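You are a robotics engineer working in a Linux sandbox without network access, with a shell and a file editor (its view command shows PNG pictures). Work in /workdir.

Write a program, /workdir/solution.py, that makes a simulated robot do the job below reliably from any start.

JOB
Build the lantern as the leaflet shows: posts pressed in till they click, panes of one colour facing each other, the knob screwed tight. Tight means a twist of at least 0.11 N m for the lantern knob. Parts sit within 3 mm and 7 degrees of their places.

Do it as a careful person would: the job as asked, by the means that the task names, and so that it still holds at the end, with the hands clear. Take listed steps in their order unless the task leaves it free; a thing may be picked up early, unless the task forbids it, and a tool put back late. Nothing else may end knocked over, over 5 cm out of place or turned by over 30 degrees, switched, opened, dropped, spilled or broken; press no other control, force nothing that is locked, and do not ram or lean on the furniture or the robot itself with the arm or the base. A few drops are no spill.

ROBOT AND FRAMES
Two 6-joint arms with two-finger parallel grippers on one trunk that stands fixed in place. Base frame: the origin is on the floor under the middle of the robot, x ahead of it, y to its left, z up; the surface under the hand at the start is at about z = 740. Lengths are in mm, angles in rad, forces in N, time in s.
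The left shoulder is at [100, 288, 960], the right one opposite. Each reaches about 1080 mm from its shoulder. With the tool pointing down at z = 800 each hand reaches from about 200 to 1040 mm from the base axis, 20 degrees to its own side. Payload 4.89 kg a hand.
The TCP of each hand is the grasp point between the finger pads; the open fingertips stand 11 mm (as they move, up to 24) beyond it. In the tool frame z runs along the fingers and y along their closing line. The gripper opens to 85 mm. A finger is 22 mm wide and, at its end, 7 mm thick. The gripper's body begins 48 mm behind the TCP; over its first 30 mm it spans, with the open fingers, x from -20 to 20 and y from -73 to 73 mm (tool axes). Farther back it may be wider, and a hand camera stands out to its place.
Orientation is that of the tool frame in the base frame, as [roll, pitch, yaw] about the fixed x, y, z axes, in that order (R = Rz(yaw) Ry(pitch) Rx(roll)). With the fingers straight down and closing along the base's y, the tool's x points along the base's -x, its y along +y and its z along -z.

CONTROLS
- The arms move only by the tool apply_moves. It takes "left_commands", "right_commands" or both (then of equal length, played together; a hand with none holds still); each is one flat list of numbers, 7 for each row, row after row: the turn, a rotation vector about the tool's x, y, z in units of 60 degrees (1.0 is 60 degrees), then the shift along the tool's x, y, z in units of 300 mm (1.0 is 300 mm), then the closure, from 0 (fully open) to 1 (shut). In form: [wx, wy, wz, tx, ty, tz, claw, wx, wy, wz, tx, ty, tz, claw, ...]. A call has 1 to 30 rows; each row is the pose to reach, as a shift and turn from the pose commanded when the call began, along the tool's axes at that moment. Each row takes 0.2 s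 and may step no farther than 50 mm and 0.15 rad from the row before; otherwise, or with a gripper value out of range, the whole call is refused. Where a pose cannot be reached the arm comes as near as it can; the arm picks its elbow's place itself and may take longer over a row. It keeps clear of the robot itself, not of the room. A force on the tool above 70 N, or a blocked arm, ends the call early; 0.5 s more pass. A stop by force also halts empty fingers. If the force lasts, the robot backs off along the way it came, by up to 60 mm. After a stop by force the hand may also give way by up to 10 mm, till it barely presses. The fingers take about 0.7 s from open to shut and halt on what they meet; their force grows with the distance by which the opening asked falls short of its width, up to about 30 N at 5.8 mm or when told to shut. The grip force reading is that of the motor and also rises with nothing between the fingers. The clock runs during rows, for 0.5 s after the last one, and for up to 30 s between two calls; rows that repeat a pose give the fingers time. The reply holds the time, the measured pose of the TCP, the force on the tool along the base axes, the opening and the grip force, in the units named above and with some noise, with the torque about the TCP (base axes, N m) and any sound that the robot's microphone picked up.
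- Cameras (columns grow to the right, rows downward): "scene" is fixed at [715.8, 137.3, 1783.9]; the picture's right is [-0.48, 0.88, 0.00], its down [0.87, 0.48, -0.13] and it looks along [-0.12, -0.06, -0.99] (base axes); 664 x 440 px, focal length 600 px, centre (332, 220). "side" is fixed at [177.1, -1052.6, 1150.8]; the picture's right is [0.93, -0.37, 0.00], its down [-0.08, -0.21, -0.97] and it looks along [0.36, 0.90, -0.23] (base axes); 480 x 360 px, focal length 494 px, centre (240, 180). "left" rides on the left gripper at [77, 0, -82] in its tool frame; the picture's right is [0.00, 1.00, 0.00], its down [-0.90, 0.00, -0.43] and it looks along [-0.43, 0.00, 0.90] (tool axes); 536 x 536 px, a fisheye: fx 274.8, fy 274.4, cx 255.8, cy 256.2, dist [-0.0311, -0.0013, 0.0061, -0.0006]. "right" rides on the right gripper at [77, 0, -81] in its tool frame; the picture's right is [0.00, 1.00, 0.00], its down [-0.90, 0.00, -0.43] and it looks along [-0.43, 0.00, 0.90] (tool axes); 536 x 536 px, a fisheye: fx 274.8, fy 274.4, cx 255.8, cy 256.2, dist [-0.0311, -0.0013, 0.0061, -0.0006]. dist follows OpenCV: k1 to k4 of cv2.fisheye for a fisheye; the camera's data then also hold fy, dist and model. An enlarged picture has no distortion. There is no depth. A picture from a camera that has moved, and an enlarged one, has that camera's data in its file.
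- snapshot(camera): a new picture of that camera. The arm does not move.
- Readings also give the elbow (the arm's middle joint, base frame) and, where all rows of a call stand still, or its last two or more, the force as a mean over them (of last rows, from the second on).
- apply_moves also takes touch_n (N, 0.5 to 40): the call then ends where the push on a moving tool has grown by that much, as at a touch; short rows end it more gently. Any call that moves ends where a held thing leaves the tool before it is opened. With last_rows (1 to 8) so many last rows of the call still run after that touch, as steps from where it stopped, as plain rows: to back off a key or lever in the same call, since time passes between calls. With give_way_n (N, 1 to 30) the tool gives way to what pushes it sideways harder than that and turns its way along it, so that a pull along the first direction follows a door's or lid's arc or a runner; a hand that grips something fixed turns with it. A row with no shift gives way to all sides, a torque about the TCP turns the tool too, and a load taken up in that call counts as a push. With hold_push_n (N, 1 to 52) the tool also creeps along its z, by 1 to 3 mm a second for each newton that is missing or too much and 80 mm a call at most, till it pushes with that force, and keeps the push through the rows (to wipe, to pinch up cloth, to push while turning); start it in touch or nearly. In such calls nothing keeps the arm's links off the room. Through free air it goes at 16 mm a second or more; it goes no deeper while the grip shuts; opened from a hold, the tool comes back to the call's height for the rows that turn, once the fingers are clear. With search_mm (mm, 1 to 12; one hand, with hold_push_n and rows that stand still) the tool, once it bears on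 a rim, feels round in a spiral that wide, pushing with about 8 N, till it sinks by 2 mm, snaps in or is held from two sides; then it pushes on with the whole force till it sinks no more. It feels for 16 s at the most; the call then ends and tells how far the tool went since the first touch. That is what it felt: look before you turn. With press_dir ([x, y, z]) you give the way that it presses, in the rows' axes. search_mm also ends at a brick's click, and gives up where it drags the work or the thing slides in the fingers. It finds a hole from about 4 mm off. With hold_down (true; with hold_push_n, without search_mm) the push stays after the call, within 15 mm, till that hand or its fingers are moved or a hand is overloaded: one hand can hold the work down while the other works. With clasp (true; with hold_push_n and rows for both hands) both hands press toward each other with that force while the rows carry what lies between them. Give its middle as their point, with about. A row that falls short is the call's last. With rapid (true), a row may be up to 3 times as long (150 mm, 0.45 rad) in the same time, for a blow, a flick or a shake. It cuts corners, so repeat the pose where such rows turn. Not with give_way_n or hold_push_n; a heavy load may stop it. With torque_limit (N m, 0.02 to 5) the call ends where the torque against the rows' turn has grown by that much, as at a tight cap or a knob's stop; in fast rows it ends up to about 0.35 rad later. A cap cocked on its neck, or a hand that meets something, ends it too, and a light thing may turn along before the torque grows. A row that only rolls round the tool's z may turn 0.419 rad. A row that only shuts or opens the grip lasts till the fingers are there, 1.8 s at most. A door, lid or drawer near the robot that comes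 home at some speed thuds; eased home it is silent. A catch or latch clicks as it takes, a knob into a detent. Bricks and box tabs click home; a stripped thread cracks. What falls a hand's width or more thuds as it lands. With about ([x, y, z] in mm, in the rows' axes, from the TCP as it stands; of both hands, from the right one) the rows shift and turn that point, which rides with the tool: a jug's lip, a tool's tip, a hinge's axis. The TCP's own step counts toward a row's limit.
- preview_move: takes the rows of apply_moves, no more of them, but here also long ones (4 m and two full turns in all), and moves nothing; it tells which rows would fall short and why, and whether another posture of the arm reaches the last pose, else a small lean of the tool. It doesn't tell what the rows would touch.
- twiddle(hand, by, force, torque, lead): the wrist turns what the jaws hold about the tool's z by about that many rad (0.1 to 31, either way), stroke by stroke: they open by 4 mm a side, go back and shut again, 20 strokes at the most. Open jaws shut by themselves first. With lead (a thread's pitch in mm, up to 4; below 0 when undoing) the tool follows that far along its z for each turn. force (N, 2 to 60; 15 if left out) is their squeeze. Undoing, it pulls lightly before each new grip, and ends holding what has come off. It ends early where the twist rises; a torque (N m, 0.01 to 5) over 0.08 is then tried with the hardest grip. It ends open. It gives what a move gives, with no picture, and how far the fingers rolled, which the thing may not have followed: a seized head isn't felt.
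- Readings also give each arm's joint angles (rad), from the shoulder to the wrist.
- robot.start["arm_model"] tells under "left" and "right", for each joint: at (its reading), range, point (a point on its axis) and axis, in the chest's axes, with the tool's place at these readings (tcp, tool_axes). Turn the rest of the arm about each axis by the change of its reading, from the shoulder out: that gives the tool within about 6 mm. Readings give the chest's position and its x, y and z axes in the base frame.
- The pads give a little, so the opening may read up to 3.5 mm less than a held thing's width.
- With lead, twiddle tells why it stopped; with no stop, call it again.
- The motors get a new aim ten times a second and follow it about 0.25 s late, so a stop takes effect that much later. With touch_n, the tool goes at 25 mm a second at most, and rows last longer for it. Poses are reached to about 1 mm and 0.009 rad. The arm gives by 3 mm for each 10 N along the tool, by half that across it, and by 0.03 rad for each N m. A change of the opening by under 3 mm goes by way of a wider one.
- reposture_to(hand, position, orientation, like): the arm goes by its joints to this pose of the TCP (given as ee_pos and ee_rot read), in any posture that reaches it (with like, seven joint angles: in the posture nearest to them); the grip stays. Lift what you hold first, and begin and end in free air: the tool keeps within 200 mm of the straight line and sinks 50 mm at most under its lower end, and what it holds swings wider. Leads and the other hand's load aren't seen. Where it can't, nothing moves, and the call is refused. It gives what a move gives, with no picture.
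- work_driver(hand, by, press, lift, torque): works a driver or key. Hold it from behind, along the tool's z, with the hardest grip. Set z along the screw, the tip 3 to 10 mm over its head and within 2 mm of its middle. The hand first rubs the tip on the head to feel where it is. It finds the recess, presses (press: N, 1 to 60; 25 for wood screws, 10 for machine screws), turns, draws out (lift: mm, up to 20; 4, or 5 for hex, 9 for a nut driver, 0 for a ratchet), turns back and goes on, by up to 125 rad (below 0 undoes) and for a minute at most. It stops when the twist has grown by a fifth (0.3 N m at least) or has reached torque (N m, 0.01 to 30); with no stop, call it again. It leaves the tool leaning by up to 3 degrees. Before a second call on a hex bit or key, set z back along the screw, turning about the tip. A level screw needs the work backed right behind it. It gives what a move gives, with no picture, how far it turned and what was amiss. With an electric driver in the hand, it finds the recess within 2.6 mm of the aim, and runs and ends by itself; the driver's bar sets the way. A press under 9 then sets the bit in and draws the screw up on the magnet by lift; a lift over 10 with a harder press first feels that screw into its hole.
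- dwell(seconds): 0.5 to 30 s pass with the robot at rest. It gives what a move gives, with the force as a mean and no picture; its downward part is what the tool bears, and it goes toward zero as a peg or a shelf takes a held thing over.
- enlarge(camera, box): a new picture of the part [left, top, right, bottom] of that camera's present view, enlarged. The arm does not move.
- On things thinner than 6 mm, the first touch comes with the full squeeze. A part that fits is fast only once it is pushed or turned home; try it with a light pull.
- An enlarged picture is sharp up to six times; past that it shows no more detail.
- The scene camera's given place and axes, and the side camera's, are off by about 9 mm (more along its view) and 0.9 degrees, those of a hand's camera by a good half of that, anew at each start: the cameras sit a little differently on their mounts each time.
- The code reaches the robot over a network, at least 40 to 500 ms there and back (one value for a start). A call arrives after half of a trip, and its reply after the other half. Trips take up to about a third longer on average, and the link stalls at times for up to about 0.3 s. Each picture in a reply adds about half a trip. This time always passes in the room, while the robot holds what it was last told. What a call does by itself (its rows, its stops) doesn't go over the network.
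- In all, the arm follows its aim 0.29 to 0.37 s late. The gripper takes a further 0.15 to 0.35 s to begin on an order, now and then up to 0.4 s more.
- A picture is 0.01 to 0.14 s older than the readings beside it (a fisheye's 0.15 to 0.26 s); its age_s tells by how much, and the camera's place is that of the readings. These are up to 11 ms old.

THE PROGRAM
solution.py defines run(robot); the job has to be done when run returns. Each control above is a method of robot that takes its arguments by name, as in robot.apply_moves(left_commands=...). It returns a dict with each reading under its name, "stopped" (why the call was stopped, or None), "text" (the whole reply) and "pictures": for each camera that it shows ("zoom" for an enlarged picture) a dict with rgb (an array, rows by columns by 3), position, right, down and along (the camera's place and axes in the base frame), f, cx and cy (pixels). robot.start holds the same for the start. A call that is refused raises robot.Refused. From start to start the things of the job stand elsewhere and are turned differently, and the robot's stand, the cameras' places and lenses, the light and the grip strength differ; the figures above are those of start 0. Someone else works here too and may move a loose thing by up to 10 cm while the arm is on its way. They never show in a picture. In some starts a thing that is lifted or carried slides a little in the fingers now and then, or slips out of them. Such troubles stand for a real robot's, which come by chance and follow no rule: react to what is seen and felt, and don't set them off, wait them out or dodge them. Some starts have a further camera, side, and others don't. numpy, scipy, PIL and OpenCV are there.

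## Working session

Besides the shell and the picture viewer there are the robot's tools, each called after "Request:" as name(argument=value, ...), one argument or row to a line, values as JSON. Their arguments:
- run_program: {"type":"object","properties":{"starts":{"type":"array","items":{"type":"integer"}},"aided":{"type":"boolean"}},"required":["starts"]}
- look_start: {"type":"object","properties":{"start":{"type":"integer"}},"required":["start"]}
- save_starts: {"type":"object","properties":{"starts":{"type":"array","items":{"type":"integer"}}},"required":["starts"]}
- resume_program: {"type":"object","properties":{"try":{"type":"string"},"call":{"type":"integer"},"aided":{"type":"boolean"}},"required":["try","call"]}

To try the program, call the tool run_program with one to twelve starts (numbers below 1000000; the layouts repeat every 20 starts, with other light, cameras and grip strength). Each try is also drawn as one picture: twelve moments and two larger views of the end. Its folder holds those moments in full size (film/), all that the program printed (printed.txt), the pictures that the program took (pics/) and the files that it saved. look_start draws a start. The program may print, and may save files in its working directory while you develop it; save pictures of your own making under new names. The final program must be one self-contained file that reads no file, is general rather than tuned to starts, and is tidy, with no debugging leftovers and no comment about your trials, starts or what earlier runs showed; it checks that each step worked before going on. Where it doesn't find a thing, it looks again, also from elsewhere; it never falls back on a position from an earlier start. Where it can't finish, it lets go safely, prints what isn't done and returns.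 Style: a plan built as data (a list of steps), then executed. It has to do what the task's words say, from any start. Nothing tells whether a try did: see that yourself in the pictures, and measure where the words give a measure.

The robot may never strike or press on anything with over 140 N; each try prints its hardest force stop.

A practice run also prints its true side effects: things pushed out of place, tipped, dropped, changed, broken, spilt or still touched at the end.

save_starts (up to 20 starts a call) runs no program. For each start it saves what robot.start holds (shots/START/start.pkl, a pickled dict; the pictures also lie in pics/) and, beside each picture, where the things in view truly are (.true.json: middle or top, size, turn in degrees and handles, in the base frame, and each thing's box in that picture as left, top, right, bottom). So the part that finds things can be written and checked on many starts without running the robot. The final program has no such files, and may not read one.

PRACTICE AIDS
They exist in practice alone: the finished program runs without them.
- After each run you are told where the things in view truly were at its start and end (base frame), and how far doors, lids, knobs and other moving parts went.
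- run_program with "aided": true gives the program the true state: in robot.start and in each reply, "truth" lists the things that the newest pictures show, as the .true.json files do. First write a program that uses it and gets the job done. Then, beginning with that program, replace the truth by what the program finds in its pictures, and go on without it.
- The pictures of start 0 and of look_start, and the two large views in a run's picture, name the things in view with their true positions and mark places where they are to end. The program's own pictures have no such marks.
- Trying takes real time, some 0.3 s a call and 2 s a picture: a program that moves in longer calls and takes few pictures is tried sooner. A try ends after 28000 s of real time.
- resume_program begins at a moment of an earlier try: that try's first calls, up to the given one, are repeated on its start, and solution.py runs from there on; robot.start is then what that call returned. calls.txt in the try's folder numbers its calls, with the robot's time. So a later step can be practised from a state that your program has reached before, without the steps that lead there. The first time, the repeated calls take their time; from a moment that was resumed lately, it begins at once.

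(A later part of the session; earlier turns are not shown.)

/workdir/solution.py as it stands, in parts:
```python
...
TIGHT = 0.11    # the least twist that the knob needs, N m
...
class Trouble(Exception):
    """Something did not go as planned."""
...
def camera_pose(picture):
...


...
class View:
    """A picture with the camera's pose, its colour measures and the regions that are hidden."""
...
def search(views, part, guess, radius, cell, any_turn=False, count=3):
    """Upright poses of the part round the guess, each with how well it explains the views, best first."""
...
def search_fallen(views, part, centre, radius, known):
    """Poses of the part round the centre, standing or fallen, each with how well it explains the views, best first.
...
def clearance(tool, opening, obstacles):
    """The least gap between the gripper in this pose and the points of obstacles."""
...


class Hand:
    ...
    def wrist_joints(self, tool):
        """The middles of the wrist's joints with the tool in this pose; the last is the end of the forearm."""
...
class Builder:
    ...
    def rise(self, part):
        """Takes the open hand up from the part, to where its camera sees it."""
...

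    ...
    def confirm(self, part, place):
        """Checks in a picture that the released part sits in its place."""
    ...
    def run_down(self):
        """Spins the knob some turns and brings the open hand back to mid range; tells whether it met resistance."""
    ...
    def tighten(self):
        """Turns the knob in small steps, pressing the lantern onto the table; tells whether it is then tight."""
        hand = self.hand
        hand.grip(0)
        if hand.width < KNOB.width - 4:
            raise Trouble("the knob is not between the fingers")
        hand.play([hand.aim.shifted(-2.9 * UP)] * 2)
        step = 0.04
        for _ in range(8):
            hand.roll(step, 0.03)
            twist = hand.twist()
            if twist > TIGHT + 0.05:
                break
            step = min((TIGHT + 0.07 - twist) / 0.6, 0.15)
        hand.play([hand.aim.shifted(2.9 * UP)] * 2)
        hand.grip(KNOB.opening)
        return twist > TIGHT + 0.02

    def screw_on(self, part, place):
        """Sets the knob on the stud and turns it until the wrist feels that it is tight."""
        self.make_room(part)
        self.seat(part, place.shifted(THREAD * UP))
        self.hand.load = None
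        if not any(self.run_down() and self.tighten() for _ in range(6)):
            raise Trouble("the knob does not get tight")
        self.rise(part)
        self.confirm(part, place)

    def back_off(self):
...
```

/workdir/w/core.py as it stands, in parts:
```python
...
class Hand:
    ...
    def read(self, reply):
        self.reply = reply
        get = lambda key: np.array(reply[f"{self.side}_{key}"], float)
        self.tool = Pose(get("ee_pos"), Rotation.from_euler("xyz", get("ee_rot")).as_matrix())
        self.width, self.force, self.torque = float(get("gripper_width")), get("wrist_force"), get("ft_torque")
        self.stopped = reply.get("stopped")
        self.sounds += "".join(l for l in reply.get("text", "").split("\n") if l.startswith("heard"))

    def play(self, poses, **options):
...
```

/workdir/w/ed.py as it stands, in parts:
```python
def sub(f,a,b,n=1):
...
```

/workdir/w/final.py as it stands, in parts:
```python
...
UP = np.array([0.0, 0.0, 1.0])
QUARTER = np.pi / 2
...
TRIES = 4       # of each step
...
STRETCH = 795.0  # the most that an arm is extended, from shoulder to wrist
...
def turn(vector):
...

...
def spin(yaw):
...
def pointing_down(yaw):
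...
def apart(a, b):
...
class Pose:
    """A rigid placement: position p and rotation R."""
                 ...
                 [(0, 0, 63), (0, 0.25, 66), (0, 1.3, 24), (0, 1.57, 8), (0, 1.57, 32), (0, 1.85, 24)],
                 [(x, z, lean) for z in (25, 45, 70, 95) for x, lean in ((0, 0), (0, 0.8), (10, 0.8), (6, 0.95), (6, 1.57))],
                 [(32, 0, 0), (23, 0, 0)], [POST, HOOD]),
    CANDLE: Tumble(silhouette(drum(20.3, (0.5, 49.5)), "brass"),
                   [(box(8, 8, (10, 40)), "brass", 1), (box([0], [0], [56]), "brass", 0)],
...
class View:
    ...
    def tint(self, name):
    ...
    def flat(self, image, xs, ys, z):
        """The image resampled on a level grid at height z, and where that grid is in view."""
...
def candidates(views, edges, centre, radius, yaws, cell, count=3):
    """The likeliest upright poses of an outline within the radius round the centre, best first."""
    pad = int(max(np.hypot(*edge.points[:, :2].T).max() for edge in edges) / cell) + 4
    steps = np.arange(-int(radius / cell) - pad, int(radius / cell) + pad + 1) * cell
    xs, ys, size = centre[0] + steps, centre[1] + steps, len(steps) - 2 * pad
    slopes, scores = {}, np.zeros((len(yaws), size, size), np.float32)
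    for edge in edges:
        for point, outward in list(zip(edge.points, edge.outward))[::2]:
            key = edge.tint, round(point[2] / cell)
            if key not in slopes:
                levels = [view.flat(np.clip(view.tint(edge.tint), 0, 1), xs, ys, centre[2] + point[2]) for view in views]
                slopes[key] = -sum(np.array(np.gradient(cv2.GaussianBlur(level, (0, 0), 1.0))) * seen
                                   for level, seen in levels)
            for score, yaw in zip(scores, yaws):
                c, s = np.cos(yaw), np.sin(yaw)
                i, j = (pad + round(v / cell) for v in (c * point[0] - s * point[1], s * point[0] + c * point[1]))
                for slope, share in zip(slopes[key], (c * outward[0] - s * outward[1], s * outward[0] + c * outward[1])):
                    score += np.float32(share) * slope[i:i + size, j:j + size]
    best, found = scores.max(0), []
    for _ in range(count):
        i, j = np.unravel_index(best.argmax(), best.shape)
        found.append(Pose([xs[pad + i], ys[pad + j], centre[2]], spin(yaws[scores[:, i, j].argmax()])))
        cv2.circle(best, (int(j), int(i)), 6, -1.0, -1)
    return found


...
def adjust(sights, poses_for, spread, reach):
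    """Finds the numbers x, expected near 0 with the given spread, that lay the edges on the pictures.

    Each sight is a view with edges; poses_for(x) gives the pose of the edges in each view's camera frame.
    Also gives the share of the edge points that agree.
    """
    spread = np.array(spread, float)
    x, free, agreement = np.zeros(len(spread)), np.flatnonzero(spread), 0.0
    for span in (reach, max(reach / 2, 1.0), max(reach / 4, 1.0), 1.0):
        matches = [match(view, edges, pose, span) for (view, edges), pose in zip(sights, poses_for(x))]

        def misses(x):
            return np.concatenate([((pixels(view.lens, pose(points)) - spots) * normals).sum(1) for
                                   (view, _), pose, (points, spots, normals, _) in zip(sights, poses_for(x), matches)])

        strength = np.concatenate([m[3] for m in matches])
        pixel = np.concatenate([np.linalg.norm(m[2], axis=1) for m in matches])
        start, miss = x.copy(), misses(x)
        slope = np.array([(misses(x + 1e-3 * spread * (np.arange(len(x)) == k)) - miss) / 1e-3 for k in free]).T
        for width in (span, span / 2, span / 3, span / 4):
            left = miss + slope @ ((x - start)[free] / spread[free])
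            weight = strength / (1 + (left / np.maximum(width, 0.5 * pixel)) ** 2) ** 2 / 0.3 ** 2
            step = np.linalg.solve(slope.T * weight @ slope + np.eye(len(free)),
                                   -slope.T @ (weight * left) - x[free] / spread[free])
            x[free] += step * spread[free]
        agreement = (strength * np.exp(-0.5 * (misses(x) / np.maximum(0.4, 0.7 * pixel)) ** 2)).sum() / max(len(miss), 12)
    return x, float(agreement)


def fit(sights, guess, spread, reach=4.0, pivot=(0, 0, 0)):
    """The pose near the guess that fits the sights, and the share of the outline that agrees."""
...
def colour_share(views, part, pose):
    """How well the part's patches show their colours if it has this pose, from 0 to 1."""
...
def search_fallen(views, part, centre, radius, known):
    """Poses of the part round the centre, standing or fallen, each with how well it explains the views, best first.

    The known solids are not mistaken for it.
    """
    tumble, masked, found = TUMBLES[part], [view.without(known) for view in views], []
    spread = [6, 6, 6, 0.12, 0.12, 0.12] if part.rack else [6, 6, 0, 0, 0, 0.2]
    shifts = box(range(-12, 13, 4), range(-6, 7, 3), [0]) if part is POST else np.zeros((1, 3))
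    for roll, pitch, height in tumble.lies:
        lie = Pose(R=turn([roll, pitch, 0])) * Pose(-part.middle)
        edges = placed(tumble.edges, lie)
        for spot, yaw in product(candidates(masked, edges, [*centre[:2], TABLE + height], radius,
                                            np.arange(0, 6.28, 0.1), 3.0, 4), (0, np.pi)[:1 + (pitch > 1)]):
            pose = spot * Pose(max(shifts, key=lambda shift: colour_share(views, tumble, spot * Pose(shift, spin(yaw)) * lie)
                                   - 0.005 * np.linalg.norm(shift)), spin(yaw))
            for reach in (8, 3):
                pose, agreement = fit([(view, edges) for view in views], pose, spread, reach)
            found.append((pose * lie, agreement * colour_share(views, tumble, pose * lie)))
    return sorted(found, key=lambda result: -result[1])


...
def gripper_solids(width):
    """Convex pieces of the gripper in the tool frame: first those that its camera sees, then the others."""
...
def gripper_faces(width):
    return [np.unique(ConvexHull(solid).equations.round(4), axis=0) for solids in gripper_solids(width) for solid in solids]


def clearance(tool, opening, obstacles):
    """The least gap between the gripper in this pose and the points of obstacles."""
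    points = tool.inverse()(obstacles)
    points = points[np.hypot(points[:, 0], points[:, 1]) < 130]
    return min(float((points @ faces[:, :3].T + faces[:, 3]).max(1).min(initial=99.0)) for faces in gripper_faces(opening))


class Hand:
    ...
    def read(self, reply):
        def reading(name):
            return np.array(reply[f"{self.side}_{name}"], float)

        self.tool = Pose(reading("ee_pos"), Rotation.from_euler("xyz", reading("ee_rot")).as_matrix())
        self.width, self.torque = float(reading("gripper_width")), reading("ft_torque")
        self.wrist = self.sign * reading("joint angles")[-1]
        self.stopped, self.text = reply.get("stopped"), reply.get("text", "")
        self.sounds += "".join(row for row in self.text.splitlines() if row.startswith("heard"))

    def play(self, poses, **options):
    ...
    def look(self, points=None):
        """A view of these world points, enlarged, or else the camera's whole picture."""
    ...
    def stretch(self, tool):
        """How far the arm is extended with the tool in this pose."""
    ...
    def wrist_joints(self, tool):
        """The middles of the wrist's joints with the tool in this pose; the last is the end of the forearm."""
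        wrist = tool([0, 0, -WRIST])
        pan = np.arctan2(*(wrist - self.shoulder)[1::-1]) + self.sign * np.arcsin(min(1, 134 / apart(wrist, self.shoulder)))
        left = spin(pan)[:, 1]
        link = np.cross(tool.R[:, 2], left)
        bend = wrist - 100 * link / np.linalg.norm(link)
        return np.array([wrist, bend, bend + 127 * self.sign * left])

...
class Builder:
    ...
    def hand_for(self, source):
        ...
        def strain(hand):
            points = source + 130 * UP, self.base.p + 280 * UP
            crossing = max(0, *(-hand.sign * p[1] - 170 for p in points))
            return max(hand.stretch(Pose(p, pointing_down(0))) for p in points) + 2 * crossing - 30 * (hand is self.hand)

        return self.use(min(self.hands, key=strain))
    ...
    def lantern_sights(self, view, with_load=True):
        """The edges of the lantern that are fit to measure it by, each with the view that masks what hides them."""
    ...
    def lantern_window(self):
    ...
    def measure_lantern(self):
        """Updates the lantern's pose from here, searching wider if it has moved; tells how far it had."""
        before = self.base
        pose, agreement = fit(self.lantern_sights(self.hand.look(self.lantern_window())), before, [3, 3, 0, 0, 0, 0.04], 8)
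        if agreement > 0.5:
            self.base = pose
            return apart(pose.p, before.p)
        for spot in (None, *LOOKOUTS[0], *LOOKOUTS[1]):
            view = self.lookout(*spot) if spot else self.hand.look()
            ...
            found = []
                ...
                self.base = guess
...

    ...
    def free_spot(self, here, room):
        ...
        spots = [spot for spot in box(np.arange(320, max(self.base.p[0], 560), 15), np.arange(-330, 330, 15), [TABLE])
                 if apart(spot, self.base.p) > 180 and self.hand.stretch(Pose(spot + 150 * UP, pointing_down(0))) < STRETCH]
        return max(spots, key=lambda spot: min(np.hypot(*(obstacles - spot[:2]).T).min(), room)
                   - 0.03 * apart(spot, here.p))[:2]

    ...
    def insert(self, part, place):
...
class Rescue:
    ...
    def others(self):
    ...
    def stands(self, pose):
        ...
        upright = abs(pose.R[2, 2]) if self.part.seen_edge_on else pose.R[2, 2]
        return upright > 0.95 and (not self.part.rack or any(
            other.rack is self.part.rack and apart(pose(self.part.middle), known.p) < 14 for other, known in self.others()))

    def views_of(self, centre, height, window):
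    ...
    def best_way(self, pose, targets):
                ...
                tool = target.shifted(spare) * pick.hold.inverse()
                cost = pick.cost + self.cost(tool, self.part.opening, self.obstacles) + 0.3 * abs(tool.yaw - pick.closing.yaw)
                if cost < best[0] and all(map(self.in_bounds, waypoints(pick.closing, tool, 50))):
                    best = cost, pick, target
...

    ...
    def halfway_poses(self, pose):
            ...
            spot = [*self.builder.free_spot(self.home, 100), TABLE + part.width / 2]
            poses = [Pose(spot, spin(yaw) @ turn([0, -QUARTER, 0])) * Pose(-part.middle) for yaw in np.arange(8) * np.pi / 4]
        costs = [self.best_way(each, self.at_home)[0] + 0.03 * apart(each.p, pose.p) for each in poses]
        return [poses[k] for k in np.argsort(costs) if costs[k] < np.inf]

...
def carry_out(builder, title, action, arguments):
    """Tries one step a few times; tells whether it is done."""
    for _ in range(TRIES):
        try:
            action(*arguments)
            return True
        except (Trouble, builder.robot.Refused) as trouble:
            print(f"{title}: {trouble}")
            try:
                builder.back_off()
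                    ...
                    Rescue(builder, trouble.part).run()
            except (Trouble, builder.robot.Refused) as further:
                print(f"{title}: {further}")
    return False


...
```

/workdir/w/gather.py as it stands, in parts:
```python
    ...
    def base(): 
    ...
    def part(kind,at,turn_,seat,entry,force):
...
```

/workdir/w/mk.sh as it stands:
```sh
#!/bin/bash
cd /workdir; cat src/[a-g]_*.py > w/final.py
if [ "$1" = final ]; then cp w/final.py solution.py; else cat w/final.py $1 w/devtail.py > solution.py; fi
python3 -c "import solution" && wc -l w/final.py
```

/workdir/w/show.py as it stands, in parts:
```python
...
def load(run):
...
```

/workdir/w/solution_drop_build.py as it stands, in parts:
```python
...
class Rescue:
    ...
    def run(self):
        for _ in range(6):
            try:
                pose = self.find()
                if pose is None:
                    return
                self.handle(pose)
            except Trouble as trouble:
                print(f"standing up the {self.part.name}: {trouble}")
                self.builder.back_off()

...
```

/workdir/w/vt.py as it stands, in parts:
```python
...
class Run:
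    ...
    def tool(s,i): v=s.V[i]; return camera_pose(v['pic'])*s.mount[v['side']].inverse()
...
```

```bash
cd /workdir; cat w/ed.py; grep -n "\.text" w/devtail.py | head; python3 - <<'E'
import sys
sys.path.insert(0,'w')
from ed import *
sub('b',"""                 [(x, z, lean) for z in (25, 45, 70, 95) for x, lean in ((0, 0), (0, 0.8), (10, 0.8), (6, 0.95), (6, 1.57))],
""","""                 [(x, z, lean) for z in (25, 45, 70, 95)
                  for x, lean in ((0, 0), (0, 0.8), (10, 0.8), (6, 0.95), (6, 1.57))],
""")
sub('c',"""                levels = [view.flat(np.clip(view.tint(edge.tint), 0, 1), xs, ys, centre[2] + point[2]) for view in views]
""","""                levels = [view.flat(np.clip(view.tint(edge.tint), 0, 1), xs, ys, centre[2] + point[2])
                          for view in views]
""")
sub('c',"""                for slope, share in zip(slopes[key], (c * outward[0] - s * outward[1], s * outward[0] + c * outward[1])):
""","""                normal = c * outward[0] - s * outward[1], s * outward[0] + c * outward[1]
                for slope, share in zip(slopes[key], normal):
""")
sub('c',"""        agreement = (strength * np.exp(-0.5 * (misses(x) / np.maximum(0.4, 0.7 * pixel)) ** 2)).sum() / max(len(miss), 12)
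""","""        closeness = np.exp(-0.5 * (misses(x) / np.maximum(0.4, 0.7 * pixel)) ** 2)
        agreement = (strength * closeness).sum() / max(len(miss), 12)
""")
sub('c',"""            pose = spot * Pose(max(shifts, key=lambda shift: colour_share(views, tumble, spot * Pose(shift, spin(yaw)) * lie)
                                   - 0.005 * np.linalg.norm(shift)), spin(yaw))
""","""            pose = max((spot * Pose(shift, spin(yaw)) for shift in shifts),
                       key=lambda pose: colour_share(views, tumble, pose * lie) - 0.005 * apart(pose.p, spot.p))
""")
sub('d',"""    return [np.unique(ConvexHull(solid).equations.round(4), axis=0) for solids in gripper_solids(width) for solid in solids]
""","""    seen, unseen = gripper_solids(width)
    return [np.unique(ConvexHull(solid).equations.round(4), axis=0) for solid in seen + unseen]
""")
sub('d',"""    return min(float((points @ faces[:, :3].T + faces[:, 3]).max(1).min(initial=99.0)) for faces in gripper_faces(opening))
""","""    gaps = [(points @ faces[:, :3].T + faces[:, 3]).max(1) for faces in gripper_faces(opening)]
    return float(np.min(gaps, initial=99.0))
""")
sub('d',"""        pan = np.arctan2(*(wrist - self.shoulder)[1::-1]) + self.sign * np.arcsin(min(1, 134 / apart(wrist, self.shoulder)))
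        left = spin(pan)[:, 1]
""","""        bearing = np.arctan2(*(wrist - self.shoulder)[1::-1])
        left = spin(bearing + self.sign * np.arcsin(min(1, 134 / apart(wrist, self.shoulder))))[:, 1]
""")
sub('e',"""            return max(hand.stretch(Pose(p, pointing_down(0))) for p in points) + 2 * crossing - 30 * (hand is self.hand)
""","""            stretch = max(hand.stretch(Pose(p, pointing_down(0))) for p in points)
            return stretch + 2 * crossing - 30 * (hand is self.hand)
""")
sub('e',"""        before = self.base
        pose, agreement = fit(self.lantern_sights(self.hand.look(self.lantern_window())), before, [3, 3, 0, 0, 0, 0.04], 8)
""","""        before, view = self.base, self.hand.look(self.lantern_window())
        pose, agreement = fit(self.lantern_sights(view), before, [3, 3, 0, 0, 0, 0.04], 8)
""")
sub('e',"""                 if apart(spot, self.base.p) > 180 and self.hand.stretch(Pose(spot + 150 * UP, pointing_down(0))) < STRETCH]
""","""                 if apart(spot, self.base.p) > 180
                 and self.hand.stretch(Pose(spot + 150 * UP, pointing_down(0))) < STRETCH]
""")
sub('f',"""        return upright > 0.95 and (not self.part.rack or any(
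            other.rack is self.part.rack and apart(pose(self.part.middle), known.p) < 14 for other, known in self.others()))
""","""        in_slot = any(other.rack is self.part.rack and apart(pose(self.part.middle), known.p) < 14
                      for other, known in self.others())
        return upright > 0.95 and (in_slot or not self.part.rack)
""")
sub('f',"""                cost = pick.cost + self.cost(tool, self.part.opening, self.obstacles) + 0.3 * abs(tool.yaw - pick.closing.yaw)
""","""                swing = abs(tool.yaw - pick.closing.yaw)
                cost = pick.cost + self.cost(tool, self.part.opening, self.obstacles) + 0.3 * swing
""")
sub('f',"""            poses = [Pose(spot, spin(yaw) @ turn([0, -QUARTER, 0])) * Pose(-part.middle) for yaw in np.arange(8) * np.pi / 4]
""","""            lying = Pose(R=turn([0, -QUARTER, 0])) * Pose(-part.middle)
            poses = [Pose(spot, spin(yaw)) * lying for yaw in np.arange(8) * np.pi / 4]
""")
sub('d',"""        self.stopped, self.text = reply.get("stopped"), reply.get("text", "")
        self.sounds += "".join(row for row in self.text.splitlines() if row.startswith("heard"))
""","""        self.stopped = reply.get("stopped")
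        self.sounds += "".join(row for row in reply.get("text", "").splitlines() if row.startswith("heard"))
""")
sub('g','''    """Tries one step a few times; tells whether it is done."""
    for _ in range(TRIES):
        try:
            action(*arguments)
            return True
        except (Trouble, builder.robot.Refused) as trouble:
''','''    """Tries one step a few times; tells whether it is done."""
    troubles = Trouble, builder.robot.Refused, ValueError  # the last from a search that finds nothing to choose from
    for _ in range(TRIES):
        try:
            action(*arguments)
            return True
        except troubles as trouble:
''')
sub('g','''            except (Trouble, builder.robot.Refused) as further:
''','''            except troubles as further:
''')
E
awk 'length>120 {print FILENAME":"FNR": "length": "$0}' src/*.py; grep -n "text" w/devtail.py
```

```text
def sub(f,a,b,n=1):
    f='/workdir/src/'+{'a':'a_geometry','b':'b_models','c':'c_vision','d':'d_hand','e':'e_builder','f':'f_rescue','g':'g_plan'}[f]+'.py'
    s=open(f).read(); assert s.count(a)>=1,(f,a); assert n==0 or s.count(a)==1,('many',a); open(f,'w').write(s.replace(a,b))
def between(f,a,b,new):
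    f='/workdir/src/'+{'a':'a_geometry','b':'b_models','c':'c_vision','d':'d_hand','e':'e_builder','f':'f_rescue','g':'g_plan'}[f]+'.py'
    s=open(f).read(); i=s.index(a); j=s.index(b,i+1) if b else len(s); open(f,'w').write(s[:i]+new+s[j:])
25:                x=[l[:130] for l in r.get('text','').split('\n') if l and not l.startswith(('left_','right_','chest','t:','left j','right j','stops so far'))]
97:        log(f'      #{S["n"]} twiddle',r.get(h.side+'_ee_pos'),r.get(h.side+'_ee_rot'),'T',r.get(h.side+'_ft_torque'),'w',r.get(h.side+'_gripper_width'),r.get('fingers rolled'),[l for l in r['text'].split('\n') if l and not l.startswith(('left_','right_','chest','t:','left j','right j','stops so far'))])
```

```bash
cd /workdir; w/mk.sh final; cat keep/031/[a-g]_*.py > w/old031.py 2>/dev/null || ls keep/031; python3 - <<'E'
import sys; sys.path.insert(0,'w'); sys.path.insert(0,'.')
import numpy as np, pickle, time
import old031 as A, solution as B
rng=np.random.default_rng(0)
for k in range(50):
    p=rng.normal(size=3)*50; r=rng.normal(size=3); pts=rng.normal(size=(rng.integers(0,200),3))*100
    a=A.clearance(A.Pose(p,A.turn(r)),30,pts); b=B.clearance(B.Pose(p,B.turn(r)),30,pts)
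    assert abs(a-b)<1e-9,(a,b)
class R: pass
r=R(); r.start=pickle.load(open('shots/0/start.pkl','rb'))
for side in ('left','right'):
    ha,hb=A.Hand(r,side),B.Hand(r,side)
    for k in range(20):
        p=[500,0,900]+rng.normal(size=3)*100; q=rng.normal(size=3)*.4
        assert np.allclose(ha.wrist_joints(A.Pose(p,A.turn(q)@A.pointing_down(0))),hb.wrist_joints(B.Pose(p,B.turn(q)@B.pointing_down(0))))
for M in (A,B):
    h=M.Hand(r,'right'); v=M.View(h.lens,M.camera_pose(h.lens),h.white)
    print([(x.p.round(3),round(s,4)) for x,s in M.search([v],M.BASE,M.Pose([560,0,740]),420,3.0,any_turn=True,count=2)])
    print([(x.p.round(3),round(s,4)) for x,s in M.search_fallen([v],M.POST,[560,0,740],100,[])[:2]])
print('ok')
E
diff <(cat keep/031/[a-g]_*.py) solution.py | grep -c '^[<>]'; tail -32 solution.py
```

```text
1550 w/final.py
[(array([663.542,  14.131, 740.   ]), 0.9597), (array([ 637.955, -156.944,  740.   ]), 0.0979)]
[(array([470.532, -29.967, 743.443]), 0.175), (array([500.691, -46.016, 748.697]), 0.1293)]
[(array([663.542,  14.131, 740.   ]), 0.9597), (array([ 637.955, -156.944,  740.   ]), 0.0979)]
[(array([470.532, -29.967, 743.443]), 0.175), (array([500.691, -46.016, 748.697]), 0.1293)]
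ok
56
        ("slide in the second green pane, facing it", builder.insert, (GREEN, place(0, 48, 26))),
        ("lay the frame on the posts", builder.insert, (FRAME, place(0, 0, 126))),
        ("set the hood into the frame", builder.insert, (HOOD, place(0, 0, 131))),
        ("screw the knob tight", builder.screw_on, (KNOB, place(0, 0, 179))),
    ]


def carry_out(builder, title, action, arguments):
    """Tries one step a few times; tells whether it is done."""
    troubles = Trouble, builder.robot.Refused, ValueError  # the last from a search that finds nothing to choose from
    for _ in range(TRIES):
        try:
            action(*arguments)
            return True
        except troubles as trouble:
            print(f"{title}: {trouble}")
            try:
                builder.back_off()
                if isinstance(trouble, Lost) and trouble.part in TUMBLES and trouble.part in builder.homes:
                    Rescue(builder, trouble.part).run()
            except troubles as further:
                print(f"{title}: {further}")
    return False


def run(robot):
    builder = Builder(robot)
    plan = make_plan(builder)
    while plan and carry_out(builder, *plan[0]):
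        plan.pop(0)
    carry_out(builder, "take the hands away", builder.withdraw, ())
    print("Not done: " + "; ".join(step[0] for step in plan) if plan else "The lantern is built.")
```

```bash
cd /workdir; python3 - <<'E'
import sys
sys.path.insert(0,'w')
from ed import *
sub('e','''pressing the lantern onto the table; tells whether it is then tight."""''','''pressing the lantern onto the table; gives the twist that it took."""''')
sub('e','''        return twist > TIGHT + 0.02
''','''        return twist
''')
sub('e','''        if not any(self.run_down() and self.tighten() for _ in range(6)):
            raise Trouble("the knob does not get tight")
        self.rise(part)
        self.confirm(part, place)
''','''        for _ in range(6):
            twist = self.tighten() if self.run_down() else 0.0
            if twist > TIGHT + 0.02:
                self.rise(part)
                self.confirm(part, place)
                print(f"The knob is tight at {twist:.2f} N m.")
                return
        raise Trouble("the knob does not get tight")
''')
E
w/mk.sh final; awk 'length>120' solution.py; mkdir -p keep/032; cp src/*.py keep/032/; cp solution.py keep/final_032.py; grep -n "open(\|print(" solution.py
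```

```text
1554 w/final.py
1221:                print(f"The knob is tight at {twist:.2f} N m.")
1272:                print(f"standing up the {self.part.name}: {trouble}")
1538:            print(f"{title}: {trouble}")
1544:                print(f"{title}: {further}")
1554:    print("Not done: " + "; ".join(step[0] for step in plan) if plan else "The lantern is built.")
```

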